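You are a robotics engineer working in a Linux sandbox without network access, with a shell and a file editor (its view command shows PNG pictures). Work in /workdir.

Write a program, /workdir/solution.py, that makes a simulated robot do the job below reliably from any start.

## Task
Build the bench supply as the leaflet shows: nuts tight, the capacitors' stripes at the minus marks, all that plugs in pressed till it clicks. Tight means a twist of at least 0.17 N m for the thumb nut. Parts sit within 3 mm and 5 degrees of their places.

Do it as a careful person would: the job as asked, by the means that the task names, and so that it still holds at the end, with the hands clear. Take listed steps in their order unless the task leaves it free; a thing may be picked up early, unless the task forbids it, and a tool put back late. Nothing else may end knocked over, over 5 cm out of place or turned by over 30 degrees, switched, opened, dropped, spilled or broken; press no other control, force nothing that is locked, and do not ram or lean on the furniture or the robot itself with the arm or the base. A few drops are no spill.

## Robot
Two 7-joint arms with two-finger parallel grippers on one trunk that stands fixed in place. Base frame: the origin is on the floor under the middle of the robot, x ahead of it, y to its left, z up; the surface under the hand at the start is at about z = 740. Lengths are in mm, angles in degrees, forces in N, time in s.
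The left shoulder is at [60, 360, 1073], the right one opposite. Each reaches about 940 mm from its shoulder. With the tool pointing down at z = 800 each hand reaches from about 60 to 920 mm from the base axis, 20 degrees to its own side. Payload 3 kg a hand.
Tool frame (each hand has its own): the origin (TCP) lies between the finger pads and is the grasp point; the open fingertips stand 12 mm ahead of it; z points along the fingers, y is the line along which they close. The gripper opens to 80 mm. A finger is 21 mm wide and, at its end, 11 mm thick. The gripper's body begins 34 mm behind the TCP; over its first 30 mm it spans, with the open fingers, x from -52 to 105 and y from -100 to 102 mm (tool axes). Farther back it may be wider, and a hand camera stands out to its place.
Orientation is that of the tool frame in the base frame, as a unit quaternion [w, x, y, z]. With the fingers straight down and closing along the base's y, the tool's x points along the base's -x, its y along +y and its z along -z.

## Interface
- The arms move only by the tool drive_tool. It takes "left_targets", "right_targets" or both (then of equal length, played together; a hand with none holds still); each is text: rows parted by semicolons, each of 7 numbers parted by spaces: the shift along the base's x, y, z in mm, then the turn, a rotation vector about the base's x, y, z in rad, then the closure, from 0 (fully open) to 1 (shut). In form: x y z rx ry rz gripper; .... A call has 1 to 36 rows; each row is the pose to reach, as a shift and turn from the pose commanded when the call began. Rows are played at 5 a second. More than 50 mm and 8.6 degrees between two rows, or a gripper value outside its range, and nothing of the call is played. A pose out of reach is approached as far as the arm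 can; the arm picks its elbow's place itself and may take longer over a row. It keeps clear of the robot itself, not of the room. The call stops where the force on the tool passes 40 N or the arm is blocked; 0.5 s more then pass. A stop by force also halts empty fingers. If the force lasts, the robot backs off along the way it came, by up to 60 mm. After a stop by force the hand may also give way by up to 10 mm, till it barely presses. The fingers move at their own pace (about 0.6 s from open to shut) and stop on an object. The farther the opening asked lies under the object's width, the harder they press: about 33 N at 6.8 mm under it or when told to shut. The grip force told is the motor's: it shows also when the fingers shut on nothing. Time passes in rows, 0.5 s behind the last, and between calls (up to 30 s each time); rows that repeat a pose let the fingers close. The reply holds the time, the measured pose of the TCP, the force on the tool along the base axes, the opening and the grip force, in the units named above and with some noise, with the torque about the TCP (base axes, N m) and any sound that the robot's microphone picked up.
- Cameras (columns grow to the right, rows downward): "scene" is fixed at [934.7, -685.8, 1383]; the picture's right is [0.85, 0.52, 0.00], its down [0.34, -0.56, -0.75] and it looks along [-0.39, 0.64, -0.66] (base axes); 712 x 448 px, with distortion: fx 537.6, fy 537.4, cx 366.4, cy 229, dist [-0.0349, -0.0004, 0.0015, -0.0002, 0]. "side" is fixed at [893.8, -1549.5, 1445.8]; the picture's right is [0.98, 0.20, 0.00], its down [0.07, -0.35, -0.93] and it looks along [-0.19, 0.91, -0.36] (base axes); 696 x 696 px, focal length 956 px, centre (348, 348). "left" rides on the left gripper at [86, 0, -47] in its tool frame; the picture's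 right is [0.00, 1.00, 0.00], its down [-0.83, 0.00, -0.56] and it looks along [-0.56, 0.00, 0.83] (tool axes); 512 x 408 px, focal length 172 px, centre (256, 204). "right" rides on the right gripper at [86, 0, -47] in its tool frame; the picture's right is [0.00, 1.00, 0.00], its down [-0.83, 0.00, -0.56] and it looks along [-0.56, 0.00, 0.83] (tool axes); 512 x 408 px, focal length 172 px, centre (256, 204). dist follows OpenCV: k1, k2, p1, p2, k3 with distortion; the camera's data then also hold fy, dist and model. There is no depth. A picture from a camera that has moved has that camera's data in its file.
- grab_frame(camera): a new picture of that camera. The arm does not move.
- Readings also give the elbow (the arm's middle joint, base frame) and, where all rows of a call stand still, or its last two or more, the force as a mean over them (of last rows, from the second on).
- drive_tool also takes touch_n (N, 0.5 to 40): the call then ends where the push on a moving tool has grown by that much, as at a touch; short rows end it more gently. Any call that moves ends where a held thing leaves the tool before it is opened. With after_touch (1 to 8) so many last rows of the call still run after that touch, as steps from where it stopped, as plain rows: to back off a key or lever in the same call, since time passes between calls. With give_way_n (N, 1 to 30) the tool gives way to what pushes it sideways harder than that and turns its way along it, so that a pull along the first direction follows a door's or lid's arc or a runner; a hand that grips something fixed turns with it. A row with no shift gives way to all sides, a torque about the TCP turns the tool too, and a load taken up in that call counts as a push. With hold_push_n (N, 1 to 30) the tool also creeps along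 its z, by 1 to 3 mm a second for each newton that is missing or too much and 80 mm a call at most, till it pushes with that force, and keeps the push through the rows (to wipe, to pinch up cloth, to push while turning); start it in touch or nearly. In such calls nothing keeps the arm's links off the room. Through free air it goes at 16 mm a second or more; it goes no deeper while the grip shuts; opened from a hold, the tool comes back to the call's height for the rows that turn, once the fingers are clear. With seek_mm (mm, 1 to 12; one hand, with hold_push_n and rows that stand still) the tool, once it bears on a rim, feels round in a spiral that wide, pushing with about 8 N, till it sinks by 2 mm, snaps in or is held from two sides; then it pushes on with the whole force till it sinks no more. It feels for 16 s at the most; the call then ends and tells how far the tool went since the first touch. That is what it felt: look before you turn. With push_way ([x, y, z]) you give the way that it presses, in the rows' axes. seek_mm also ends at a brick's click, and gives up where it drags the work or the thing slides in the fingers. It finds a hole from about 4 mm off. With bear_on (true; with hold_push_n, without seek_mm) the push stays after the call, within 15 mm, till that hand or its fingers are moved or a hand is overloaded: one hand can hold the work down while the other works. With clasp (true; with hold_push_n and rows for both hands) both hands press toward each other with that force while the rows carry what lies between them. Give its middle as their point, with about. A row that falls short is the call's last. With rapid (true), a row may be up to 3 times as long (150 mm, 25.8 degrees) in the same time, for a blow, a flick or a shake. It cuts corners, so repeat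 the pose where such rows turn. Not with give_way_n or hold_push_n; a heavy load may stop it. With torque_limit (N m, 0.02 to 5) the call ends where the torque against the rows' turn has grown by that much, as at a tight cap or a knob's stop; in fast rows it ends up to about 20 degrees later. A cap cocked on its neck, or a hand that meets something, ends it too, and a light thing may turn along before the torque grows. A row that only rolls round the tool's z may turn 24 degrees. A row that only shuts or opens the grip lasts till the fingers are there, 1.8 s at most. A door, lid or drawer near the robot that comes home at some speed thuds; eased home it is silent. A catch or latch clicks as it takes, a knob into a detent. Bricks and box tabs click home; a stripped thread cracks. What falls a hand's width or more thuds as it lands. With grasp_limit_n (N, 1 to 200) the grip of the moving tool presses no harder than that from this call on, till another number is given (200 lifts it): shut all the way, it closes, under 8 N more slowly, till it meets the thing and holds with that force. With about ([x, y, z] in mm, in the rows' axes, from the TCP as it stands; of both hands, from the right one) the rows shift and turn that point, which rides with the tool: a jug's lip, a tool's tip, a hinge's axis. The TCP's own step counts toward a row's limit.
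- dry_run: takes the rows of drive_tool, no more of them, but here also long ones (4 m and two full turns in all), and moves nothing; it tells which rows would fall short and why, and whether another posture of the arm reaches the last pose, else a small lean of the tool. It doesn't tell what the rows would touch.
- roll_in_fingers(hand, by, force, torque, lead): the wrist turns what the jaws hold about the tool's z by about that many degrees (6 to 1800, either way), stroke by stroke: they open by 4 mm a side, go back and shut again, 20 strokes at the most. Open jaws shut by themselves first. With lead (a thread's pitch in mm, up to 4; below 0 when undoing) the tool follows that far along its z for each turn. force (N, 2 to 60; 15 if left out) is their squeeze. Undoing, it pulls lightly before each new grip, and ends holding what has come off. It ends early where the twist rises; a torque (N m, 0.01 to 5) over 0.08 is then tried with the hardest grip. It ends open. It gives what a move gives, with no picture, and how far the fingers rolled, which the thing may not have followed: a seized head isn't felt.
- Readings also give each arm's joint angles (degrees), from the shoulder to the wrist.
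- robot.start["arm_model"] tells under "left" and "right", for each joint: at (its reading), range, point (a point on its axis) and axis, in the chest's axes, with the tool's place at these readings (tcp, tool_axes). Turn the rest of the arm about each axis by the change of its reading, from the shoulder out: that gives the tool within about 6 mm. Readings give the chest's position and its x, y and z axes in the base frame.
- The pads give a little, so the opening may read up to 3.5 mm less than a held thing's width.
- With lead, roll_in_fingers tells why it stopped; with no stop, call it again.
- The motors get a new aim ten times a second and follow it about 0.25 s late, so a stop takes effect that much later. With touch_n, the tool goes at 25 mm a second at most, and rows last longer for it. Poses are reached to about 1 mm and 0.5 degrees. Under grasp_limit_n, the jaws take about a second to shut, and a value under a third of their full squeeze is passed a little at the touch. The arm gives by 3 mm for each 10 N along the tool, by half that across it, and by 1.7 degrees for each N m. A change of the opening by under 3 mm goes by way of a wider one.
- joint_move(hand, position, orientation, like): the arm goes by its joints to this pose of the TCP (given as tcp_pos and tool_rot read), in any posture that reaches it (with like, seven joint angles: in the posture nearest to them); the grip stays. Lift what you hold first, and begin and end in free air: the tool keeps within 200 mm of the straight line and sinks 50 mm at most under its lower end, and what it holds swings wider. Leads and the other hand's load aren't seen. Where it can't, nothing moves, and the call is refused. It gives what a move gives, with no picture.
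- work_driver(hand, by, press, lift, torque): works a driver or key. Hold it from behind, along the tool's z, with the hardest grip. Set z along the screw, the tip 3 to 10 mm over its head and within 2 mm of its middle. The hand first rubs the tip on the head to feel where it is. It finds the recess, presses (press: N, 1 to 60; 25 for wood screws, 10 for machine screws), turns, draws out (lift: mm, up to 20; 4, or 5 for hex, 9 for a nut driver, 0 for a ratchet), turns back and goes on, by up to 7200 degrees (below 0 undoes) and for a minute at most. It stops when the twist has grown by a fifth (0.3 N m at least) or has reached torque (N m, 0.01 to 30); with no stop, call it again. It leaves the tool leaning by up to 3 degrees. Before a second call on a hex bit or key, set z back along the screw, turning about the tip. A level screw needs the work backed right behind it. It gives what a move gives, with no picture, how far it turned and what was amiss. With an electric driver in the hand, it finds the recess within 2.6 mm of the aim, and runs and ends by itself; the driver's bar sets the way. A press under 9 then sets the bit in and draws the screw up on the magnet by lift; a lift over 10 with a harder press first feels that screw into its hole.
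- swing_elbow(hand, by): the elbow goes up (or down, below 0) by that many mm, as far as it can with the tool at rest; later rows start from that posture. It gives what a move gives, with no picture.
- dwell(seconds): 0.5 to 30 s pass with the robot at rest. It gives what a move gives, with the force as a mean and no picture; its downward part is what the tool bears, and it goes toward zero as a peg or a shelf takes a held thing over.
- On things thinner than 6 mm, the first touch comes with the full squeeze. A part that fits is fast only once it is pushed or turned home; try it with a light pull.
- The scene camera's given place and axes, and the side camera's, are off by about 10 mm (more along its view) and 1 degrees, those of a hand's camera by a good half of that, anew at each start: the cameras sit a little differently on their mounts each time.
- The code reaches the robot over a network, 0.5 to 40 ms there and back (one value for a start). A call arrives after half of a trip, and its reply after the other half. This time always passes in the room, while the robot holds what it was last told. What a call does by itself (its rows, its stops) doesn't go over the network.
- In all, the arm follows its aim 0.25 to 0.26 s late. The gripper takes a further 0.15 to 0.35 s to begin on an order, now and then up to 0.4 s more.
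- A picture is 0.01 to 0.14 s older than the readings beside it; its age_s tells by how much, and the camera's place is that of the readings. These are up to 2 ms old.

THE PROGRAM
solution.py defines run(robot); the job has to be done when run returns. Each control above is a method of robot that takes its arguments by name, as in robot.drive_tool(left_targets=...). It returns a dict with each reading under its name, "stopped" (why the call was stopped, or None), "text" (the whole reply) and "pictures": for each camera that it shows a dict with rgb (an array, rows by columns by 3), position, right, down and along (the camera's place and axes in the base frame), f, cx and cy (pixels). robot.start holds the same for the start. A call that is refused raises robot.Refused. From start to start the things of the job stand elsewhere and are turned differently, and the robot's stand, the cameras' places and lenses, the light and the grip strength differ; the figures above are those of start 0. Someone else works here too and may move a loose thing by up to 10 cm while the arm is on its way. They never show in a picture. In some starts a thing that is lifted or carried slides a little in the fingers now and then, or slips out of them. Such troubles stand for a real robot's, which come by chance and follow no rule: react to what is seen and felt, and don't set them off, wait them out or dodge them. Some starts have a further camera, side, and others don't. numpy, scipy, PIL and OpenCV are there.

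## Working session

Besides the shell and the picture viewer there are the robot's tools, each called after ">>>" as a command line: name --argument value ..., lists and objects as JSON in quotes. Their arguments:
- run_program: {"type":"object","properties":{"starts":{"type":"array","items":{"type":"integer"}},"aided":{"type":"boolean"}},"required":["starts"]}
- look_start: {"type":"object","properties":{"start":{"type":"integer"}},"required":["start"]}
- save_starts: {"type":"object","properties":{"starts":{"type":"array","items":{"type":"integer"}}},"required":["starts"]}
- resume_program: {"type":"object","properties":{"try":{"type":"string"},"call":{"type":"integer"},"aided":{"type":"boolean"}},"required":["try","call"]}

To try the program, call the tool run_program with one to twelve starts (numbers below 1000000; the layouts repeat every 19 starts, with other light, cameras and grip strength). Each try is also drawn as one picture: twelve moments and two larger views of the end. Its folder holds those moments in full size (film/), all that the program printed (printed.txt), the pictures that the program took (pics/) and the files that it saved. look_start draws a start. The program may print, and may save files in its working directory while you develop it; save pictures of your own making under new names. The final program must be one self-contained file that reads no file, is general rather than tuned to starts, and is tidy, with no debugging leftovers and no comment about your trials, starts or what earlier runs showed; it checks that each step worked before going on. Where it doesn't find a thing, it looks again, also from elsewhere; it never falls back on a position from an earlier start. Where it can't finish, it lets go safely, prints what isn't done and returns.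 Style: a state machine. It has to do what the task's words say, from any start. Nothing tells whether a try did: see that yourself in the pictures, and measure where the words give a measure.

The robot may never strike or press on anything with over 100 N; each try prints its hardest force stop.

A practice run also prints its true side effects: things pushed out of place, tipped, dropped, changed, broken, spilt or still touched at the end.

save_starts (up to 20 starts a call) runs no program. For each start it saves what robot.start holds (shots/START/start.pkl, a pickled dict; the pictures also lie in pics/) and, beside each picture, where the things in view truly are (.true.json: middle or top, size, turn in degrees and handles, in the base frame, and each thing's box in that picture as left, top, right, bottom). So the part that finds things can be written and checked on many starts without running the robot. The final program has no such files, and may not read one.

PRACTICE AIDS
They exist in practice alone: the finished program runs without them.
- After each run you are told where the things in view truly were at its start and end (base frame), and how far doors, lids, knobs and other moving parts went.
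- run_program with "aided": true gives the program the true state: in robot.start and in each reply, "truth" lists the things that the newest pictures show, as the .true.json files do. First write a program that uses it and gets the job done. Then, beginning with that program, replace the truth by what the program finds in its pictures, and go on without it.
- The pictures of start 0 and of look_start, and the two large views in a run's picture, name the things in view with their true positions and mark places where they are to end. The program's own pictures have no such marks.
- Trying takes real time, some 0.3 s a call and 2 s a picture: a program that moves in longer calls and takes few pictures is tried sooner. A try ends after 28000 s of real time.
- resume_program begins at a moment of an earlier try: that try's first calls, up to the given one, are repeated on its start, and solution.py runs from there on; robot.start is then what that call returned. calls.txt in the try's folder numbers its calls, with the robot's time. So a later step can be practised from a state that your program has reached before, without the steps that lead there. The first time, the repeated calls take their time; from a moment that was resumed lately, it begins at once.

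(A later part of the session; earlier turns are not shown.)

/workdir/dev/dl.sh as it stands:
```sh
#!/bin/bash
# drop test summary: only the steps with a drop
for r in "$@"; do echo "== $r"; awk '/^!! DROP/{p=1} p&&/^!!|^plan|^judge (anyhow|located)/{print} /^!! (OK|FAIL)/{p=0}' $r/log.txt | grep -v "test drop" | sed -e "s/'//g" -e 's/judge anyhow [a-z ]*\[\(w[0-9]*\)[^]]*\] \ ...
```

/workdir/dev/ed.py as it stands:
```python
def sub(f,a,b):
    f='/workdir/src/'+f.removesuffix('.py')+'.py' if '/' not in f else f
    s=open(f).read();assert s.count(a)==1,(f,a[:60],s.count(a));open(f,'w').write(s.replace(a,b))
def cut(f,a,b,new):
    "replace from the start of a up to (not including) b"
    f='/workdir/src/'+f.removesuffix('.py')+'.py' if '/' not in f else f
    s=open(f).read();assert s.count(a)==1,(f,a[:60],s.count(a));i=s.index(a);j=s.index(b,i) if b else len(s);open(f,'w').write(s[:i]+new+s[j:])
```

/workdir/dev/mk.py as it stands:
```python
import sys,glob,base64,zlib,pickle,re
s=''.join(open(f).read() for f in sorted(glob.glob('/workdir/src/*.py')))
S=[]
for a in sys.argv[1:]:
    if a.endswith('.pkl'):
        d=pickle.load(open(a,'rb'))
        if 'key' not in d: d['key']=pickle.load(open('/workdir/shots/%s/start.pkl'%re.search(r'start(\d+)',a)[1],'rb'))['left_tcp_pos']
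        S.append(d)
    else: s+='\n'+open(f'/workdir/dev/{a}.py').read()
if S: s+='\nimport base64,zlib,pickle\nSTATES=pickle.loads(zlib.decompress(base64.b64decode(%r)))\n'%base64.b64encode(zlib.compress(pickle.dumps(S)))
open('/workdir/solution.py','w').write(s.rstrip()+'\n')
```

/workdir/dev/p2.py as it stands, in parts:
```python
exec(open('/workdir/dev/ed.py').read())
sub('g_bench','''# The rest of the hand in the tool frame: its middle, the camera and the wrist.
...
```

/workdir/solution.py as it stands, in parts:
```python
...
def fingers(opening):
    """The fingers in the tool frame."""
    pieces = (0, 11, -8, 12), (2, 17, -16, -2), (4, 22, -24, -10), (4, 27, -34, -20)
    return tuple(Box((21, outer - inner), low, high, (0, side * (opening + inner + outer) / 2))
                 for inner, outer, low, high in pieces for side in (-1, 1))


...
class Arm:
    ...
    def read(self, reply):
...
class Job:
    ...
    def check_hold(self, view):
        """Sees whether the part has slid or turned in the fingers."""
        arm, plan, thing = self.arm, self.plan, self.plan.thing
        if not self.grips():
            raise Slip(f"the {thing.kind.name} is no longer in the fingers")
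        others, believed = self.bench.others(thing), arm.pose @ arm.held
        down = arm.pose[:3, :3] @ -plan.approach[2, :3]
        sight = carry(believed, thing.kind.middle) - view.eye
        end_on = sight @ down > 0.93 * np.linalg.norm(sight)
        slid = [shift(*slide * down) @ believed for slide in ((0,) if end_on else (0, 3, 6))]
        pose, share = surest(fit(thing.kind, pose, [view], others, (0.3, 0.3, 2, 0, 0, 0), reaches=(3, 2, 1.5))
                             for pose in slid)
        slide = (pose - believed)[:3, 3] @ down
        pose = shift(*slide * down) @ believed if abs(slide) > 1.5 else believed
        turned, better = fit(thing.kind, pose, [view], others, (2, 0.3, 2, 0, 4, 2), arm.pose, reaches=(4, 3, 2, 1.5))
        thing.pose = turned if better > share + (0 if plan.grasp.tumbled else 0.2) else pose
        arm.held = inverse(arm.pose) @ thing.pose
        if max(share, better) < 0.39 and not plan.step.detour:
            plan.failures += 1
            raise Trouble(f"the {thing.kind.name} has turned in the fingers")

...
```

```bash
cd /workdir; export OMP_NUM_THREADS=1; python3 - <<'E'
exec(open('dev/ed.py').read())
sub('i_job','if max(share, better) < 0.39 and not plan.step.detour:','if max(share, better) < 0.39 - 0.04 * self.setbacks and not plan.step.detour:')
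sub('i_job','"""Sees whether the part has slid or turned in the fingers."""','"""Sees whether the part has slid or turned in the fingers. After setbacks a fainter sight of it will do."""')
E
python3 dev/mk.py; python3 dev/lint.py; cp -r src dev/src_bak13; python3 dev/mk.py hook trace x41 x40 x42; python3 -c "import ast;ast.parse(open('solution.py').read())"; cat dev/mock.py | head -20
```

```text
unused local edges eye
unused local sections first_yaw
unused def survey
unused def choose
unused def locate
unused def fasten
unused def release
unused def check
unused def mend
unused def recover
unused def let_go
unused def finish
long 822 121
2300
# smoke test: kinematic fake robot, vision stubbed after a real survey replay
import os,sys
exec(open('/workdir/dev/off.py').read())
os.makedirs('/tmp/mock',exist_ok=True)
S=pickle.load(open(sys.argv[1],'rb'));st0=pickle.load(open('shots/1/start.pkl','rb'));os.chdir('/tmp/mock');open('log.txt','w')
_f=fit
def fit(kind,pose,views,*a,**k): _f(kind,pose,views,*a,**k);return pose,.9
_j=judge
def judge(kind,pose,views,others): _j(kind,pose,views,others);return pose,.9
class R:
    class Refused(Exception): pass
    start=st0
    def __init__(s): s.a={h:Arm(s,h,[]) for h in('left','right')};s.p={h:s.a[h].home for h in s.a};s.o={h:80 for h in s.a};s.t=0;s.n=0;s.start=dict(st0,**s.rep())
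    def rep(s,text='',stopped=None):
        d=dict(text=text,stopped=stopped,time=s.t)
        for h,p in s.p.items():
            q=Rotation.from_matrix(p[:3,:3]).as_quat();d.update({h+'_tcp_pos':p[:3,3].tolist(),h+'_tool_rot':[q[3],*q[:3]],h+'_opening':s.o[h],h+'_wrist_force':[0,0,0],h+'_moment':[0,0,0],h+'_grasp_force':0,h+'_joint angles':[],h+'_elbow':[]})
        return d
    def dry_run(s,**k): return dict(text='every row is in reach')
    def grab_frame(s,camera): return dict(pictures=st0['pictures'],text='')
```

>>> run_program --starts '[228,229,230,231]'

```text
start 228: the program ran to its end; ended at 2840 s after 1257 calls; force stops 0; side effects: none; picture: runs/037_start228/film.png
truly, at the start (base frame, mm): supply chassis middle [610.0, -46.0, 774.0], turned -40.0 degrees; ring transformer middle [381.0, 87.0, 755.0], turned -45.0 degrees; clamp disc middle [424.0, 28.0, 746.0], turned -45.0 degrees; board spacer middle [454.0, 171.0, 747.0], turned -76.0 degrees; board spacer middle [534.0, 127.0, 747.0], turned -34.0 degrees; regulator board middle [576.0, 187.0, 757.0], turned -45.0 degrees; cooling fan middle [872.0, -286.0, 760.0], turned -34.0 degrees; thumb nut middle [405.0, 182.0, 748.0], turned -55.0 degrees; thumb nut middle [431.0, 132.0, 748.0], turned -25.0 degrees; thumb nut middle [492.0, 86.0, 748.0], turned -31.0 degrees; smoothing capacitor middle [732.0, -286.0, 765.0], turned -45.0 degrees; smoothing capacitor middle [770.0, -325.0, 765.0], turned -45.0 degrees; square rectifier middle [694.0, -248.0, 755.0], turned -45.0 degrees; cube relay middle [750.0, -192.0, 780.0], turned -45.0 degrees; fuse carrier middle [786.0, -228.0, 765.0], turned -45.0 degrees; heat sink middle [824.0, -265.0, 791.0], turned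 -45.0 degrees
truly, at the end (base frame, mm): supply chassis middle [609.0, -47.0, 774.0], turned -40.0 degrees; ring transformer middle [564.0, 48.0, 765.0], turned -45.0 degrees; clamp disc middle [563.0, 48.0, 786.0], turned -46.0 degrees; board spacer middle [615.0, -106.0, 756.0], turned -77.0 degrees; board spacer middle [491.0, -4.0, 756.0], turned -46.0 degrees; regulator board middle [552.0, -56.0, 768.0], turned -40.0 degrees; cooling fan middle [670.0, -39.0, 769.0], turned -40.0 degrees; thumb nut middle [563.0, 48.0, 806.0], turned -69.0 degrees; thumb nut middle [614.0, -107.0, 779.0], turned -17.0 degrees; thumb nut middle [491.0, -5.0, 779.0], turned -32.0 degrees; smoothing capacitor middle [540.0, -46.0, 787.0], turned -40.0 degrees; smoothing capacitor middle [563.0, -65.0, 787.0], turned -40.0 degrees; square rectifier middle [424.0, 106.0, 751.0], turned 151.0 degrees; cube relay middle [586.0, -84.0, 781.0], turned -40.0 degrees; fuse carrier middle [605.0, 15.0, 776.0], turned 113.0 degrees; heat sink middle [452.0, 178.0, 764.0], turned -180.0 degrees

start 229: the program ran to its end; ended at 2321 s after 1041 calls; force stops 0; side effects: psu bridge on the floor; psu can1 on the floor; picture: runs/037_start229/film.png
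truly, at the start (base frame, mm): supply chassis middle [598.0, -62.0, 774.0], turned -41.0 degrees; ring transformer middle [364.0, 108.0, 755.0], turned -37.0 degrees; clamp disc middle [427.0, 25.0, 746.0], turned -43.0 degrees; board spacer middle [538.0, 110.0, 747.0], turned -71.0 degrees; board spacer middle [482.0, 188.0, 747.0], turned -8.0 degrees; regulator board middle [576.0, 187.0, 757.0], turned -45.0 degrees; cooling fan middle [901.0, -216.0, 760.0], turned -39.0 degrees; thumb nut middle [408.0, 182.0, 748.0], turned -34.0 degrees; thumb nut middle [443.0, 91.0, 748.0], turned -37.0 degrees; thumb nut middle [488.0, 68.0, 748.0], turned -52.0 degrees; smoothing capacitor middle [732.0, -286.0, 765.0], turned -45.0 degrees; smoothing capacitor middle [770.0, -325.0, 765.0], turned -45.0 degrees; square rectifier middle [694.0, -248.0, 755.0], turned -45.0 degrees; cube relay middle [750.0, -192.0, 780.0], turned -45.0 degrees; fuse carrier middle [786.0, -228.0, 765.0], turned -45.0 degrees; heat sink middle [824.0, -265.0, 791.0], turned -45.0 degrees
truly, at the end (base frame, mm): supply chassis middle [597.0, -61.0, 774.0], turned -42.0 degrees; ring transformer middle [556.0, 36.0, 765.0], turned -36.0 degrees; clamp disc middle [555.0, 34.0, 786.0], turned -61.0 degrees; board spacer middle [482.0, -15.0, 756.0], turned -73.0 degrees; board spacer middle [601.0, -122.0, 756.0], turned -9.0 degrees; regulator board middle [540.0, -68.0, 768.0], turned -42.0 degrees; cooling fan middle [659.0, -56.0, 769.0], turned -41.0 degrees; thumb nut middle [601.0, -122.0, 779.0], turned -34.0 degrees; thumb nut middle [481.0, -15.0, 779.0], turned -37.0 degrees; thumb nut middle [574.0, 0.0, 757.0], turned -46.0 degrees; smoothing capacitor middle [530.0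, -58.0, 788.0], turned -42.0 degrees; smoothing capacitor middle [376.0, -419.0, 11.0], turned -85.0 degrees; square rectifier middle [612.0, -317.0, 10.0], turned -102.0 degrees; cube relay middle [573.0, -97.0, 781.0], turned 138.0 degrees; fuse carrier middle [596.0, 1.0, 776.0], turned 128.0 degrees; heat sink middle [625.0, -25.0, 776.0], turned -42.0 degrees

start 230: the program ran to its end; ended at 1940 s after 900 calls; force stops 0; side effects: none; picture: runs/037_start230/film.png
truly, at the start (base frame, mm): supply chassis middle [589.0, -92.0, 774.0], turned -43.0 degrees; ring transformer middle [366.0, 71.0, 755.0], turned -51.0 degrees; clamp disc middle [421.0, 15.0, 746.0], turned -34.0 degrees; board spacer middle [452.0, 90.0, 747.0], turned -33.0 degrees; board spacer middle [424.0, 117.0, 747.0], turned -49.0 degrees; regulator board middle [576.0, 187.0, 757.0], turned -45.0 degrees; cooling fan middle [885.0, -283.0, 760.0], turned -53.0 degrees; thumb nut middle [410.0, 156.0, 748.0], turned -58.0 degrees; thumb nut middle [461.0, 138.0, 748.0], turned -58.0 degrees; thumb nut middle [563.0, 102.0, 748.0], turned -51.0 degrees; smoothing capacitor middle [732.0, -286.0, 765.0], turned -45.0 degrees; smoothing capacitor middle [770.0, -325.0, 765.0], turned -45.0 degrees; square rectifier middle [694.0, -248.0, 755.0], turned -45.0 degrees; cube relay middle [750.0, -192.0, 780.0], turned -45.0 degrees; fuse carrier middle [786.0, -228.0, 765.0], turned -45.0 degrees; heat sink middle [824.0, -265.0, 791.0], turned -45.0 degrees
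truly, at the end (base frame, mm): supply chassis middle [588.0, -92.0, 774.0], turned -44.0 degrees; ring transformer middle [550.0, 5.0, 765.0], turned -52.0 degrees; clamp disc middle [550.0, 6.0, 786.0], turned -36.0 degrees; board spacer middle [474.0, -41.0, 756.0], turned -32.0 degrees; board spacer middle [589.0, -153.0, 756.0], turned -50.0 degrees; regulator board middle [532.0, -98.0, 768.0], turned -44.0 degrees; cooling fan middle [650.0, -90.0, 769.0], turned -44.0 degrees; thumb nut middle [551.0, 6.0, 806.0], turned -66.0 degrees; thumb nut middle [589.0, -153.0, 779.0], turned -61.0 degrees; thumb nut middle [474.0, -41.0, 779.0], turned -56.0 degrees; smoothing capacitor middle [522.0, -86.0, 788.0], turned -44.0 degrees; smoothing capacitor middle [542.0, -108.0, 787.0], turned -44.0 degrees; square rectifier middle [499.0, -66.0, 777.0], turned -44.0 degrees; cube relay middle [563.0, -129.0, 781.0], turned -44.0 degrees; fuse carrier middle [589.0, -30.0, 776.0], turned -172.0 degrees; heat sink middle [617.0, -58.0, 776.0], turned -44.0 degrees

start 231: the program ran to its end; ended at 4266 s after 1708 calls; force stops 3, the hardest at 64 N; side effects: none; picture: runs/037_start231/film.png
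truly, at the start (base frame, mm): supply chassis middle [579.0, -76.0, 774.0], turned -41.0 degrees; ring transformer middle [364.0, 109.0, 755.0], turned -41.0 degrees; clamp disc middle [391.0, 23.0, 746.0], turned -54.0 degrees; board spacer middle [463.0, 215.0, 747.0], turned -27.0 degrees; board spacer middle [524.0, 148.0, 747.0], turned -60.0 degrees; regulator board middle [576.0, 187.0, 757.0], turned -45.0 degrees; cooling fan middle [806.0, -100.0, 760.0], turned -44.0 degrees; thumb nut middle [408.0, 184.0, 748.0], turned -41.0 degrees; thumb nut middle [457.0, 122.0, 748.0], turned -65.0 degrees; thumb nut middle [451.0, 67.0, 748.0], turned -43.0 degrees; smoothing capacitor middle [732.0, -286.0, 765.0], turned -45.0 degrees; smoothing capacitor middle [770.0, -325.0, 765.0], turned -45.0 degrees; square rectifier middle [694.0, -248.0, 755.0], turned -45.0 degrees; cube relay middle [750.0, -192.0, 780.0], turned -45.0 degrees; fuse carrier middle [786.0, -228.0, 765.0], turned -45.0 degrees; heat sink middle [824.0, -265.0, 791.0], turned -45.0 degrees
truly, at the end (base frame, mm): supply chassis middle [507.0, 91.0, 774.0], turned -40.0 degrees; ring transformer middle [463.0, 186.0, 765.0], turned -64.0 degrees; clamp disc middle [463.0, 185.0, 786.0], turned -79.0 degrees; board spacer middle [512.0, 31.0, 756.0], turned -25.0 degrees; board spacer middle [390.0, 134.0, 756.0], turned -60.0 degrees; regulator board middle [445.0, 107.0, 765.0], turned 8.0 degrees; cooling fan middle [806.0, -100.0, 760.0], turned -44.0 degrees; thumb nut middle [463.0, 186.0, 806.0], turned -147.0 degrees; thumb nut middle [352.0, 128.0, 751.0], turned 50.0 degrees; thumb nut middle [418.0, 187.0, 760.0], turned 127.0 degrees; smoothing capacitor middle [732.0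, -286.0, 765.0], turned -41.0 degrees; smoothing capacitor middle [452.0, 59.0, 760.0], turned 92.0 degrees; square rectifier middle [488.0, 86.0, 769.0], turned -70.0 degrees; cube relay middle [441.0, 147.0, 763.0], turned 96.0 degrees; fuse carrier middle [504.0, 153.0, 776.0], turned 137.0 degrees; heat sink middle [824.0, -264.0, 791.0], turned -45.0 degrees
```

```bash
cd /workdir; cat dev/dl2.sh; bash dev/dl2.sh runs/037_start231 | cut -c1-220 | head -150
```

```text
#!/bin/bash
W=165 dev/dl.sh "$@" | sed -e 's/ ease [^ ]*//; s/ open [^ ]* cost [^ ]*//; s/ bank -\?0 / /; s/ could not be taken as it lay//' | awk '/^  plan/{sub(/ \[.*/,"")} /^  any/{sub(/ \[[^|]*\| yaw [^ ]*/,"")} /^!! DROP/{if(b)printf "%s",b; b=$0"\n";n=0;next} /^!! OK/{ if($NF<=2) print $0; else printf "%s%s\n",b,$0; b="";next} /^!! FAIL/{printf "%s%s\n",b,$0;b="";next} /^==/{if(b)printf "%s",b;b="";print;next} {b=b $0 "\n"} END{printf "%s",b}'
== runs/037_start231
!! OK thumb nut 159 s setbacks 2
!! DROP capacitor row 2 at [ 665. -221.  790.]
  any w058 90 tilt 88.0] [ 729. -282.  762.] 0.76
  any w062 30 tilt 90.0] [ 724. -277.  762.] 0.75
  plan PINCH right score -0.43 w 22 z 17 lean 0->0 yaw 140->-40
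  any w067 90 tilt 90.0] [405. 107. 751.] 0.73
  plan REST right score -1.05 w 22 z 14 lean 0->0 yaw 140->60
  any w072 90 tilt 90.0] [403. 107. 750.] 0.70
  plan PLUG right score 0.42 w 22 z 36 lean -46->44 yaw 61->-24
!! OK capacitor 232 s setbacks 3
!! OK relay 145 s setbacks 2
!! DROP rectifier row 7 at [ 555. -119.  832.]
  any w097 90 tilt 82.8] [ 481. -107.  765.] 0.29
  any w101 90 tilt 91.7] [ 573. -105.  784.] 0.39
  any w105 30 tilt 80.9] [ 546. -100.  776.] 0.61
  plan PINCH right score -0.53 w 28 z 8 lean 0->0 yaw -50->160
!! T carry(the arm was stopped on its way)
  plan PINCH right score -0.53 w 28 z 8 lean 0->0 yaw -50->160
!! T carry(the arm was stopped on its way)
  any w114 90 tilt 0.0] [510. -26. 771.] 0.29
  any w118 90 tilt 84.5] [530. -54. 797.] 0.75
  any w122 30 tilt 180.0] [567. -71. 767.] 0.22
  any w126 90 tilt 53.9] [613. -76. 777.] 0.32
  any w130 30 tilt 82.7] [576. -75. 762.] 0.34
  any w134 90 tilt 111.3] [566.  81. 756.] 0.45
  any w138 30 tilt 40.0] [566.  87. 755.] 0.24
!! FAIL relay lost 278 s
!! DROP rectifier row 9 at [470.  42. 794.]
  any w154 90 tilt 90.0] [489.  33. 770.] 0.49
  any w158 30 tilt 90.0] [489.  34. 769.] 0.48
  any w162 90 tilt 100.5] [494.  28. 768.] 0.50
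  any w166 30 tilt 90.0] [489.  34. 769.] 0.51
  plan PINCH right score -0.31 w 22 z 3 lean -15->-15 yaw 160->130
!! T pick(something is in the way to the rectifier)
  any w170 90 tilt 128.2] [585.  63. 759.] 0.54
  any w174 30 tilt 90.0] [568.  55. 750.] 0.46
  any w178 90 tilt 15.0] [571.  53. 748.] 0.46
  any w182 30 tilt 12.7] [571.  53. 748.] 0.39
  any w186 90 tilt 90.0] [492.  36. 769.] 0.49
  any w190 30 tilt 90.0] [491.  37. 770.] 0.48
  plan PINCH left score -0.32 w 22 z 3 lean 15->15 yaw -20->-50
!! T pick(something is in the way to the rectifier)
  any w194 90 tilt 90.0] [492.  40. 769.] 0.49
  any w198 30 tilt 90.0] [492.  41. 769.] 0.51
  plan REST left score -0.77 w 21 z 16 lean -53->0 yaw 66->60
!! T pick(something is in the way to the rectifier)
  any w202 90 tilt 90.0] [492.  40. 770.] 0.47
  any w206 30 tilt 90.0] [491.  41. 769.] 0.50
  plan PINCH right score -0.32 w 22 z 3 lean -15->-15 yaw 160->160
!! T pick(something is in the way to the rectifier)
  any w210 90 tilt 90.0] [492.  41. 769.] 0.44
  any w214 30 tilt 90.0] [492.  41. 769.] 0.49
  any w218 90 tilt 7.5] [569.  50. 753.] 0.47
  any w222 30 tilt 3.3] [568.  49. 752.] 0.41
!! T drag(the rectifier)
!! FAIL rectifier time 559 s
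!! DROP fuse carrier row 8 at [612. -52. 828.]
  any w227 90 tilt 52.5] [561. -65. 758.] 0.49
  any w231 30 tilt 51.9] [563. -60. 755.] 0.53
!! T drag(the fuse carrier)
  any w235 90 tilt 90.0] [561. -59. 758.] 0.51
  any w239 30 tilt 50.6] [548. -55. 754.] 0.61
!! T drag(the fuse carrier)
  any w243 90 tilt 90.0] [568. -61. 758.] 0.51
  any w247 30 tilt 52.7] [553. -50. 753.] 0.55
!! T drag(the fuse carrier)
  any w251 90 tilt 57.9] [563. -58. 754.] 0.57
  any w255 30 tilt 50.0] [563. -57. 756.] 0.53
!! T drag(the fuse carrier)
  any w259 90 tilt 78.1] [554. -47. 757.] 0.51
  any w263 30 tilt 62.8] [544. -41. 758.] 0.51
  plan PINCH left score -0.32 w 22 z 6 lean 0->0 yaw 70->-170
  any w273 90 tilt 90.0] [361.  92. 747.] 0.45
  any w277 30 tilt 90.0] [381. 106. 751.] 0.45
  any w281 90 tilt 142.6] [425. 146. 758.] 0.47
  any w285 30 tilt 90.0] [434. 179. 748.] 0.26
  any w289 90 tilt 63.3] [627. 147. 749.] 0.33
  any w293 30 tilt 66.3] [627. 148. 750.] 0.23
  any w297 90 tilt 58.2] [627. -70. 751.] 0.39
  any w301 30 tilt 90.0] [636. -77. 748.] 0.59
  any w305 90 tilt 114.2] [492.  18. 783.] 0.60
  any w309 30 tilt 90.0] [490.  34. 759.] 0.77
  plan REST right score -0.34 w 22 z 36 lean -0->0 yaw 129->120
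!! T pick(something is in the way to the capacitor)
  any w313 90 tilt 90.0] [454.  63. 761.] 0.49
  any w317 30 tilt 90.0] [454.  63. 760.] 0.46
  any w321 90 tilt 90.0] [489.  33. 759.] 0.57
  any w325 30 tilt 89.9] [489.  35. 760.] 0.51
  plan PINCH right score -0.76 w 32 z 15 lean -15->-15 yaw 150->0
!! T pick(something is in the way to the capacitor)
  any w329 90 tilt 90.0] [454.  63. 761.] 0.49
  any w333 30 tilt 90.0] [453.  63. 760.] 0.49
  any w337 90 tilt 90.0] [490.  32. 759.] 0.50
  any w341 30 tilt 90.0] [486.  40. 759.] 0.60
  plan PINCH left score 0.29 w 33 z 19 lean 15->15 yaw -30->-0
!! T pick(something is in the way to the capacitor)
  any w345 90 tilt 90.0] [490.  34. 760.] 0.71
  plan REST left score -1.10 w 22 z 33 lean -15->-15 bank 20 yaw -231->-210
!! T pick(something is in the way to the capacitor)
  any w349 90 tilt 90.0] [486.  39. 760.] 0.64
  any w353 30 tilt 48.4] [460.  64. 760.] 0.49
  any w357 90 tilt 90.0] [490.  33. 760.] 0.67
  any w361 30 tilt 126.3] [454.  61. 764.] 0.53
  plan RACK right score -0.03 w 22 z 33 lean 25->-29 yaw 30->210
!! T pick(something is in the way to the capacitor)
  any w365 90 tilt 90.0] [454.  65. 760.] 0.50
  any w369 30 tilt 90.0] [454.  64. 759.] 0.48
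  any w373 90 tilt 90.0] [461.  65. 759.] 0.48
  any w377 30 tilt 90.0] [454.  64. 759.] 0.51
  plan REST right score -0.43 w 22 z 12 lean -0->0 yaw 7->180
!! T pick(something is in the way to the capacitor)
  any w381 90 tilt 89.5] [491.  34. 760.] 0.71
  any w385 30 tilt 89.5] [491.  34. 761.] 0.71
  plan PLUG right score -0.42 w 22 z 36 lean -46->44 yaw 129->150
!! T pick(something is in the way to the capacitor)
  any w389 90 tilt 90.0] [490.  34. 760.] 0.71
  plan PINCH right score 0.26 w 36 z 17 lean 0->0 yaw 160->130
!! DROP capacitor row 4 at [411.  49. 771.]
  any w393 90 tilt 90.0] [419. -16. 751.] 0.83
  any w397 30 tilt 90.0] [419. -16. 750.] 0.78
  plan PINCH left score -0.60 w 44 z 16 lean 0->0 yaw -50->-20
!! T pick(the fingers did not get the capacitor)
  any w401 90 tilt 118.9] [450.  67. 762.] 0.52
  any w405 30 tilt 90.0] [452.  67. 759.] 0.49
  any w409 90 tilt 90.0] [445. -48. 751.] 0.51
  any w413 30 tilt 90.0] [445. -48. 750.] 0.55
  plan REST left score -0.79 w 22 z 33 lean 31->15 yaw -2->-30
  any w418 90 tilt 43.2] [397.  56. 757.] 0.77
  plan RACK right score 0.38 w 22 z 21 lean -15->28 yaw 136->-2
!! T pick(something is in the way to the capacitor)
  any w422 90 tilt 43.8] [398.  56. 758.] 0.78
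  plan RACK right score 0.59 w 22 z 24 lean -46->-2 yaw 135->176
!! T pick(something is in the way to the capacitor)
  any w426 90 tilt 43.4] [397.  56. 757.] 0.78
  plan RACK right score 0.40 w 22 z 27 lean 15->-29 yaw -45->177
!! T pick(something is in the way to the capacitor)
  any w430 90 tilt 46.5] [398.  56. 757.] 0.76
  plan PLUG left score 0.10 w 22 z 27 lean 15->-30 bank 14 yaw -58->-201
!! T pick(something is in the way to the capacitor)
  any w434 90 tilt 90.0] [363.  -1. 751.] 0.73
  any w438 30 tilt 90.0] [363.  -1. 750.] 0.81
  plan PLUG right score -0.56 w 22 z 36 lean -46->44 yaw 160->-27
!! T insert(the capacitor did not go in)
  plan PLUG right score -0.56 w 22 z 36 lean -46->44 yaw 160->-27
!! T insert(the capacitor did not go in)
  plan RACK right score 0.59 w 22 z 36 lean 44->44 bank 6 yaw -25->-30
!! FAIL capacitor time 675 s
!! DROP fuse carrier row 9 at [ 603. -113.  765.]
  any w448 90 tilt 90.0] [ 609. -109.  749.] 0.89
```

```bash
cd /workdir; wc -l src/*; cat src/i_job.py
```

```text
   123 src/a_geom.py
   123 src/b_shapes.py
   164 src/c_parts.py
   203 src/d_view.py
   327 src/e_find.py
   186 src/f_arm.py
   222 src/g_bench.py
   424 src/h_plan.py
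   529 src/i_job.py
  2301 total
# ---------------------------------------------------------------- the job

# Where each hand's camera looks from, in the chassis's frame: x, y, z, yaw from that frame's y, and lean.
VIEWPOINTS = {
    "right": ((190, 60, 190, -90, 0), (200, 90, 200, -50, 10), (230, -80, 250, 0, 0), (250, -210, 170, 0, 0),
              (170, -70, 210, 0, 25), (50, 20, 220, 0, -15), (100, -40, 190, 60, 0), (200, 130, 200, 140, -15),
              (310, 100, 210, 140, -25)),
    "left": ((-230, -120, 250, 0, 0), (-255, -130, 170, 0, 0), (-145, -72, 190, 0, 25), (-5, -60, 190, 0, 0),
             (-60, 90, 220, 0, -20), (-195, 50, 170, 0, 0), (-275, 30, 190, -60, 0), (-145, 10, 190, -90, 0),
             (-145, 110, 190, -130, 0))}
MOST_SETBACKS = 20
TIGHT = 0.25
# How far above its seat a part may still be when it has gone in.
SEATED = {Fixing.RACK: 1.5, Fixing.STACK: 1.5, Fixing.SCREW: 8, Fixing.CLIP: 6, Fixing.PLUG: -math.inf}


class State(Enum):
    SURVEY = "survey"
    CHOOSE = "choose"
    LOCATE = "locate"
    DRAG = "drag"
    PICK = "pick"
    CARRY = "carry"
    INSERT = "insert"
    FASTEN = "fasten"
    RELEASE = "release"
    PRESS = "press"
    CHECK = "check"
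    MEND = "mend"
    RECOVER = "recover"
    LET_GO = "let_go"
    FINISH = "finish"
    DONE = "done"


class Job:
    """The state machine. Each state is a method that returns the next state or raises Trouble."""

    def __init__(self, robot):
        self.robot, self.sounds = robot, []
        self.arms = [Arm(robot, side, self.sounds) for side in ("right", "left")]
        self.todo, self.blocked, self.plugged, self.setbacks = leaflet_steps(), [], [], 0
        self.bench = self.plan = self.located = None

    @property
    def arm(self):
        """The arm in use; the other one waits at its home."""
        return self.arms[0]

    def run(self):
        state = State.SURVEY
        while state is not State.DONE:
            try:
                state = getattr(self, state.value)()
            except (Trouble, self.robot.Refused) as trouble:
                print(f"{state.value}: {trouble}")
                if isinstance(trouble, Slip):
                    self.part_is_loose()
                self.setbacks += 1
                state = {State.RECOVER: State.LET_GO, State.LET_GO: State.FINISH,
                         State.FINISH: State.DONE}.get(state, State.RECOVER)

    # -------- states

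    def survey(self):
        """Finds the chassis, then looks all round it with each hand, which also calibrates the cameras."""
        glimpses = [] if self.setbacks else [arm.view(self.robot.start) for arm in self.arms]
        self.arms[1].swing(self.arms[1].home, HOME_POSTURE)
        self.unwind()
        bench = Bench(Thing(CHASSIS, find_chassis(itertools.chain(glimpses, self.overviews()))))
        views, points = [], []
        for arm in self.arms:
            self.use(arm)
            own = [self.look_from(bench.chassis.pose, *viewpoint) for viewpoint in VIEWPOINTS[arm.side]]
            points.append(self.calibrate(own, bench.chassis))
            views += own
        bench.chassis.pose = fit(CHASSIS, bench.chassis.pose, views)[0]
        bench.leaflet = find_leaflet(np.vstack(points), bench.chassis.pose[:3, 3])
        bench.take_stock(views)
        self.bench = bench
        return State.CHOOSE

    def choose(self):
        """Plans the next step. A part that has tumbled, or is awkward to bring in one go, is first put aside."""
        self.plan = None
        if self.open_catches() > 0 and self.setbacks <= MOST_SETBACKS:
            return State.MEND
        if not self.todo or self.setbacks > MOST_SETBACKS:
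            return State.FINISH
        if self.bench is None:
            return State.SURVEY
        if self.bench.missing():
            return State.LOCATE
        step = self.todo[0]
        things = self.bench.loose(step.kind)
        if self.located in things:
            things = [self.located]
            if step.fixing is Fixing.STACK and self.sits(self.located.pose, step):
                return self.tick_off(self.located)
        planners = [Planner(self.bench, self.arms, thing, step) for thing in things]
        plans = self.feasible(best_first(entry for planner in planners for entry in planner.direct()))
        if not plans or plans[0].score < 0.4:
            plans += self.feasible(planners[0].roundabout())
        if not plans and self.located in things:
            plans = self.feasible(planners[0].rescue())
        if not plans:
            self.blocked = []
            if self.located in things:
                return State.DRAG
            self.bench.lose(things[0])
            raise Trouble(f"there is no way to take the {step.kind.name}")
        self.plan = max(plans, key=lambda plan: plan.score)
        return State.PICK

    def locate(self):
        """Looks for a part that has been moved or has fallen, from all round each place where it may be.

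        The more places it is not in, the more a doubtful sighting counts.
        """
        kind, sightings = self.bench.missing()[0], []
        for searched, target in enumerate(self.bench.hiding_places(kind)):
            sightings = sorted([*sightings, self.sighting(kind, target)], key=lambda sighting: sighting[0])
            if sightings[-1][0] > max(SURE - 0.025 * searched, 0.43):
                self.located = self.bench.found(kind, *sightings.pop()[1:])
                if self.located:
                    return State.CHOOSE
        print(f"the {kind.name} is not to be found")
        return State.FINISH

    def drag(self):
        """Drags a part that the fingers cannot get round into the open, under the shut fingertips."""
        thing = self.located
        found = Planner(self.bench, self.arms, thing, None).drag()
        if found:
            arm, tool, way = found
            self.touch(arm, tool)
            strokes = round(np.linalg.norm(way) / 10)
            for stroke in range(strokes):
                arm.press(4, 3 if stroke else 12)
                bearing = raised(arm.pose, -1.3)
                if not arm.glide(bearing, shift(*way / strokes) @ bearing, stride=3, touch_n=12):
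                    break
            arm.glide(raised(arm.pose, 30), stride=10)
        self.bench.lose(thing)
        raise Trouble(f"the {thing.kind.name} could not be taken as it lay")

    def pick(self):
        """Looks at the part from close by, takes it and lifts it."""
        plan, thing = self.plan, self.plan.thing
        self.use(plan.arm)
        arm = self.arm
        arm.closure = closure_for(plan.pick.opening)
        self.travel(drawn_back(plan.approach, 45))
        if thing is not self.located:
            pose, sureness = judge(thing.kind, thing.pose, [arm.look()], self.bench.others(thing))
            if sureness < 0.3:
                raise Trouble(f"the {thing.kind.name} is no longer where it was")
            thing.pose = pose
        if not all(any(arm.glide(drawn_back(plan.approach, height), stride=stride, touch_n=5) for _ in range(2))
                   for height, stride in ((4, 8), (0, 3))):
            self.blocked.append(plan.approach)
            raise Trouble(f"something is in the way to the {thing.kind.name}")
        arm.set_opening(0, grasp_limit_n=200)
        if not self.grips():
            raise Trouble(f"the fingers did not get the {thing.kind.name}")
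        x, _, z = (inverse(arm.pose) @ plan.approach)[:3, 3]
        arm.held = shift(x, 0, z) @ inverse(plan.grasp.pose)
        if not arm.glide(raised(arm.pose, 8 + thing.kind.pins * upright(thing.pose)), stride=5, touch_n=15):
            arm.held = None
            raise Trouble(f"the {thing.kind.name} did not come up")
        return State.CARRY

    def carry(self):
        """Brings the part over its seat and looks at both. A hand that will lie flat sees the seat from higher up."""
        arm, step = self.arm, self.plan.step
        flat = heading_of(self.goal())[1] > 38 and not step.detour
        if flat:
            self.travel(raised(self.goal(), step.entry + 50) @ turn("y", 35))
            self.check_base(arm.look())
        self.travel(raised(self.goal(), step.entry + (12 if step.detour else 20)))
        view, seat = arm.look(), self.bench.seat(step)
        self.check_hold(view)
        if not (flat or step.detour):
            self.check_base(view)
        if distance(seat, self.bench.seat(step)) > 6:
            self.setbacks += 1
            return State.CARRY if self.setbacks < MOST_SETBACKS else State.LET_GO
        return State.INSERT

    def insert(self):
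        """Lowers the part into its seat. Where it lands on a rim it is set down anew, then felt in."""
        arm, step, snaps = self.arm, self.plan.step, self.sounds.count("snap")
        floor = {Fixing.CLIP: 3.5, Fixing.REST: -9}.get(step.fixing, -4)

        def seated():
            return self.sounds.count("snap") > snaps or self.height() < SEATED[step.fixing]

        def short_of(depth):
            return not seated() and self.height() > step.entry - depth

        for attempt in range(3):
            for height, stride in ((8, 6), (4, 2), (1.5, 2))[attempt > 0:]:
                arm.glide(raised(self.goal(), step.entry + height), stride=stride, touch_n=4 + 11 * (attempt > 0))
            arm.glide(raised(self.goal(), floor), stride=2, touch_n=4)
            if step.fixing is Fixing.REST:
                return State.RELEASE
            if self.height() > step.entry + 8:
                break
            for force in (8, 13, 19):
                if force == 13 and attempt > 0 and short_of(4):
                    arm.seek()
                if seated() or force > 8 and short_of(1.5):
                    break
                arm.press(force, self.height() - floor + (force / 2 if floor < 0 else 0))
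            deep = step.fixing is not Fixing.PLUG and self.height() < min(step.entry - 4, SEATED[step.fixing] + 6)
            if self.grips() and (seated() or deep):
                if step.base is BOARD:
                    arm.press(16, 12)  # A socket may click before the part is fully home.
                return State.FASTEN if step.fixing is Fixing.SCREW else State.RELEASE
        raise Trouble(f"the {step.kind.name} did not go in")

    def fasten(self):
        """Spins the nut down with a light grip, stroke by stroke, then tightens it with a hard one."""
        arm, seat = self.arm, self.bench.seat(self.plan.step)
        height, snug = np.clip(self.height(), 0, 7), False
        seat[:2, 3] = (arm.pose @ arm.held)[:2, 3]
        self.plan.thing.pose, arm.held = seat, None
        for _ in range(20):
            start = shift(*seat[:3, 3] + (height + 23) * UP) @ pointing_down(0)
            start = start @ turn("z", -arm.easy_yaw(start) - 140)
            arm.set_opening(33)
            if not arm.drive(arm.line(arm.pose, start, turning=22), rapid=True):
                raise Trouble("the hand cannot turn round the nut")
            arm.set_opening(0, grasp_limit_n=200 if snug else 12)
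            if not self.grips():
                raise Trouble("the nut is not on its stud")
            angles = np.arange(2, 61, 2) if snug else np.arange(22, 287, 22)
            arm.drive([arm.pose @ shift(z=a / 360) @ turn("z", a) for a in angles], torque_limit=TIGHT if snug else 0.1)
            resisted = "torque grew" in arm.text
            if snug and resisted:
                return State.RELEASE
            height, snug = max(height - angles[-1] / 360, 0), resisted
        raise Trouble("the nut does not get tight")

    def release(self):
        """Lets go and draws the hand up."""
        arm, plan, step = self.arm, self.plan, self.plan.step
        plan.thing.pose = arm.pose @ arm.held if step.fixing is Fixing.REST else self.bench.seat(step)
        self.open_and_rise(plan.end.opening)
        if step.detour:
            self.setbacks += 1
            self.bench.lose(plan.thing)
            return State.CHOOSE
        return State.PRESS if step.clicks else State.CHECK

    def press(self):
        """Pushes the part home, if it has not been heard to click yet."""
        self.push_home(self.plan.thing, lambda: self.open_catches() < 0)
        return State.CHECK

    def check(self):
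        """Looks whether the part sits where it should, unless a click or a tight thread has told so."""
        step, thing = self.plan.step, self.plan.thing
        if step.clicks and "snap" not in self.sounds:
            raise Trouble(f"the {thing.kind.name} has not clicked")
        if (step.fixing is Fixing.STACK or "pop" in self.sounds) and not self.seen_in_place(thing, step):
            raise Trouble(f"the {thing.kind.name} is not seen in its place")
        return self.tick_off(thing)

    def mend(self):
        """A catch has let go: pushes on what is plugged in, the latest first. What has come out is built in anew."""
        for step, thing in self.plugged[::-1]:
            if all(rider.base is not thing for rider in self.bench.things) and not self.seen_in_place(thing, step):
                self.plugged.remove((step, thing))
                self.todo.insert(0, step)
                self.bench.lose(thing)
                break
            if self.push_home(thing, lambda: self.open_catches() <= 0):
                break
        else:
            print("not done: a catch has let go and has not clicked again")
        self.sounds.clear()
        return State.CHOOSE

    def recover(self):
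        """After trouble, a part in the hand is tried once more and then put aside; any other is looked for anew."""
        arm, plan = self.arm, self.plan
        if plan is None:
            return State.CHOOSE
        if arm.held is None or not self.grips():
            return State.LET_GO
        plan.failures += 1
        if plan.failures > 1:
            planner = Planner(self.bench, self.arms, plan.thing, plan.step)
            aside = not plan.step.detour and planner.put_down(arm, plan.grasp)
            if not aside:
                return State.LET_GO
            self.plan, self.located = aside, plan.thing
        arm.glide(raised(arm.pose, 8), stride=3, touch_n=15)
        return State.CARRY

    def let_go(self):
        """Sets down what may be in the hand, and notes the part as one to look for."""
        arm = self.arm
        if arm.held is not None and self.grips():
            arm.glide(raised(arm.pose, TABLE + 10 - arm.pose[2, 3]), stride=3, touch_n=4)
        self.part_is_loose()
        self.bench.lose(self.plan.thing)
        self.open_and_rise(self.plan.pick.opening)
        return State.CHOOSE

    def finish(self):
        """Tells what is not done, and takes the hand away."""
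        for step in self.todo:
            print(f"not done: step {step.number}, the {step.kind.name}")
        self.park()
        return State.DONE

    # -------- keeping track

    def tick_off(self, thing):
        step = self.todo.pop(0)
        thing.base = self.bench.all(step.base)[0]
        self.plugged += [(step, thing)] * step.clicks
        self.located, self.blocked, self.setbacks = None, [], 0
        self.sounds[:] = ["pop"] * (self.open_catches() + step.clicks)
        return State.CHOOSE

    def part_is_loose(self):
        if self.arm.held is not None:
            self.plan.thing.pose, self.arm.held = self.arm.pose @ self.arm.held, None

    def sits(self, pose, step):
        """Whether a part at this pose is in the seat of the step."""
        seat = self.bench.seat(step)
        askew = 0 if step.any_turn else wrap(yaw_of(pose) - yaw_of(seat), step.kind.period or 360)
        return distance(pose, seat) < 2.8 and tilt_of(pose) < 3 and abs(askew) < 4.5

    def goal(self):
        """The tool's pose at which the part in hand sits in its seat."""
        return self.bench.seat(self.plan.step) @ inverse(self.arm.held)

    def height(self):
        """How far the part in hand is above its seat."""
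        return self.arm.pose[2, 3] - self.goal()[2, 3]

    def open_catches(self):
        """How many more catches have been heard to let go than to take, since the last step was done."""
        return self.sounds.count("pop") - self.sounds.count("snap")

    def grips(self):
        grasp = self.plan.grasp
        return self.arm.closure == 1 and -grasp.slack < self.arm.opening - grasp.width < 3

    # -------- moving

    def use(self, arm):
        """Only one arm is over the bench at a time."""
        if arm is not self.arm:
            self.park()
            self.arms = self.arms[::-1]
            arm.swing(arm.ready, READY_POSTURE)

    def park(self):
        self.travel(self.arm.ready)
        self.arm.swing(self.arm.home, HOME_POSTURE)

    def unwind(self):
        """Takes the hand high over the bench, and the joints to the middle of their ranges."""
        self.travel(self.arm.ready)
        self.arm.swing(self.arm.ready, READY_POSTURE)

    def travel(self, goal):
        arm = self.arm
        load = () if arm.held is None else (self.plan.thing, arm.held)
        rows = self.bench.route(arm, goal, *load) if self.bench else arm.line(arm.pose, goal)
        if not arm.drive(rows + rows[-1:]):
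            raise Trouble("the arm was stopped on its way")

    def touch(self, arm, tool):
        """Brings the shut fingertips to just above this pose."""
        self.use(arm)
        arm.closure = 1.0
        self.travel(raised(tool, 20))
        arm.glide(raised(tool, 6), stride=5, touch_n=4)

    def push_home(self, thing, latched):
        """Pushes on the thing, harder and harder, till latched says that it is enough; tells whether it does."""
        found = not latched() and Planner(self.bench, self.arms, thing, None).push()
        if found:
            arm, tool = found
            self.touch(arm, tool)
            for force in (4, 9, 15):
                if not latched():
                    arm.press(force, arm.pose[2, 3] - tool[2, 3] + 2 + force / 2)
            arm.glide(raised(arm.pose, 30), stride=10)
        return latched()

    def open_and_rise(self, opening):
        arm = self.arm
        arm.held = None
        arm.set_opening(opening)
        arm.glide(drawn_back(arm.pose, 10), stride=5)
        arm.glide(drawn_back(arm.pose, 30))

    def feasible(self, plans):
        """A list with the first of the plans that the arm can really follow, or an empty one."""
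        tried = []
        for plan in plans:
            end = self.bench.seat(plan.step) @ plan.grasp.pose
            if (any(distance(plan.approach, pose) < 6 and angle(plan.approach, pose) < 12 for pose in self.blocked)
                    or any(angle(plan.approach, a) < 5 and angle(end, b) < 60 for a, b in tried)):
                continue
            tried.append((plan.approach, end))
            over, above = raised(plan.approach, 70), raised(end, 70)
            way = [over, plan.approach, over, above, end]
            self.use(plan.arm)
            if distance(self.arm.pose, self.arm.ready) > 20 and not self.arm.reaches(way):
                self.unwind()
            if self.arm.reaches(way):
                return [plan]
            if len(tried) > 25:
                break
        return []

    # -------- looking

    def look_from(self, frame, x, y, z, yaw, lean):
        """A picture with the camera at this place in the frame, facing yaw from the frame's y."""
        self.arm.glide(frame @ shift(x, y, z) @ pointing_down(90 + yaw, lean) @ shift(*-CAMERA))
        return self.arm.look()

    def overviews(self):
        """Pictures from high above the bench, one after the other."""
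        for y, yaw in itertools.product((0, -200, 200), (-45, -90)):
            yield self.look_from(shift(z=TABLE), 450, y, 330, yaw, 0)

    def look_round(self, target, kind):
        """Up to four pictures of the target from all round, high enough to clear a part of this kind."""
        choices = [(arm, viewpoints(self.bench, arm, target, 42 + 1.5 * min(kind.span, 35))) for arm in self.arms]
        arm, tools = max(choices, key=lambda choice: min(len(choice[1]), 13))
        self.use(arm)
        tools = [tools[i] for i in sorted({int(share * len(tools)) for share in (0.1, 0.37, 0.63, 0.9)}) if tools]
        if tools and arm.stance(arm.pose)[3] > np.mean([arm.stance(tool)[3] for tool in tools]):
            tools.reverse()
        arm.closure, views = 0.0, []
        for tool in tools:
            arm.drive(self.bench.route(arm, tool) + [tool])
            views.append(arm.look())
        return views or [arm.look()]

    def sighting(self, kind, target):
        """How sure it is that the part lies about the target, its pose there, and the views that show it."""
        bench, views = self.bench, self.look_round(target, kind)
        pose, sureness = find_anyhow(kind, views, target, 90, bench.things, bench.last_pose(kind))
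        middle = carry(pose, kind.middle)
        if bench.before_leaflet(carry(pose, kind.skin)) < -5:
            return 0.0, pose, views
        if sureness > 0.3 and (sureness < 0.65 or np.linalg.norm((middle - target)[:2]) > 35):
            views = self.look_round(middle - 10 * UP, kind)
            pose, sureness = find_anyhow(kind, views, middle, 30, bench.things, pose)
        return sureness, pose, views

    def seen_in_place(self, thing, step):
        """Whether the part shows in its seat: from where the hand is or, failing that, from all round."""
        def shows(views, least):
            pose, sureness = judge(thing.kind, thing.pose, views, self.bench.others(thing))
            return sureness > least and self.sits(pose, step)

        return (shows([self.arm.look()], 0.55)
                or shows(self.look_round(carry(thing.pose, thing.kind.middle), thing.kind), 0.4))

    def calibrate(self, views, chassis):
        """Learns the mount and the colour cast of the camera in use; returns the points found on the way."""
        arm = self.arm
        for view in views:
            view.remount(np.eye(4))
            view.bench_colour = np.zeros(3)
        mount, points = calibrate(views)
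        for view in views:
            view.remount(mount)
        chassis.pose, share = best_chassis(Area(views, chassis.pose, (190, 140), 2.6))
        if share < 0.5:
            raise Trouble("the chassis is not seen well")
        arm.mount = mount @ refine_mount(views, chassis)
        for view in views:
            view.remount(arm.mount)
        around = np.vstack([rectangle((300 + gap, 190 + gap), 0)[:, :3] for gap in (0, 20, 40)])
        arm.bench_colour = np.median(colour_of(carry(chassis.pose, around), views, [chassis])[0], axis=0)
        for view in views:
            view.bench_colour = arm.bench_colour
        return points

    def check_hold(self, view):
        """Sees whether the part has slid or turned in the fingers. After setbacks a fainter sight of it will do."""
        arm, plan, thing = self.arm, self.plan, self.plan.thing
        if not self.grips():
            raise Slip(f"the {thing.kind.name} is no longer in the fingers")
        others, believed = self.bench.others(thing), arm.pose @ arm.held
        down = arm.pose[:3, :3] @ -plan.approach[2, :3]
        sight = carry(believed, thing.kind.middle) - view.eye
        end_on = sight @ down > 0.93 * np.linalg.norm(sight)
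        slid = [shift(*slide * down) @ believed for slide in ((0,) if end_on else (0, 3, 6))]
        pose, share = surest(fit(thing.kind, pose, [view], others, (0.3, 0.3, 2, 0, 0, 0), reaches=(3, 2, 1.5))
                             for pose in slid)
        slide = (pose - believed)[:3, 3] @ down
        pose = shift(*slide * down) @ believed if abs(slide) > 1.5 else believed
        turned, better = fit(thing.kind, pose, [view], others, (2, 0.3, 2, 0, 4, 2), arm.pose, reaches=(4, 3, 2, 1.5))
        thing.pose = turned if better > share + (0 if plan.grasp.tumbled else 0.2) else pose
        arm.held = inverse(arm.pose) @ thing.pose
        if max(share, better) < 0.39 - 0.04 * self.setbacks and not plan.step.detour:
            plan.failures += 1
            raise Trouble(f"the {thing.kind.name} has turned in the fingers")

    def check_base(self, view):
        """Sees where the chassis stands now, and the board or panel on it if the part is to go there."""
        bench, arm = self.bench, self.arm
        if not bench.follow_chassis(view):
            arm.glide(raised(arm.pose, 70), stride=20)
            bench.follow_chassis(arm.look())
        base = bench.all(self.plan.step.base)[0]
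        if base is not bench.chassis:
            bench.move(base, fit(base.kind, base.pose, [view], bench.others(base), (1, 1, 0, 0, 0, 0.6))[0])


def run(robot):
    Job(robot).run()
```

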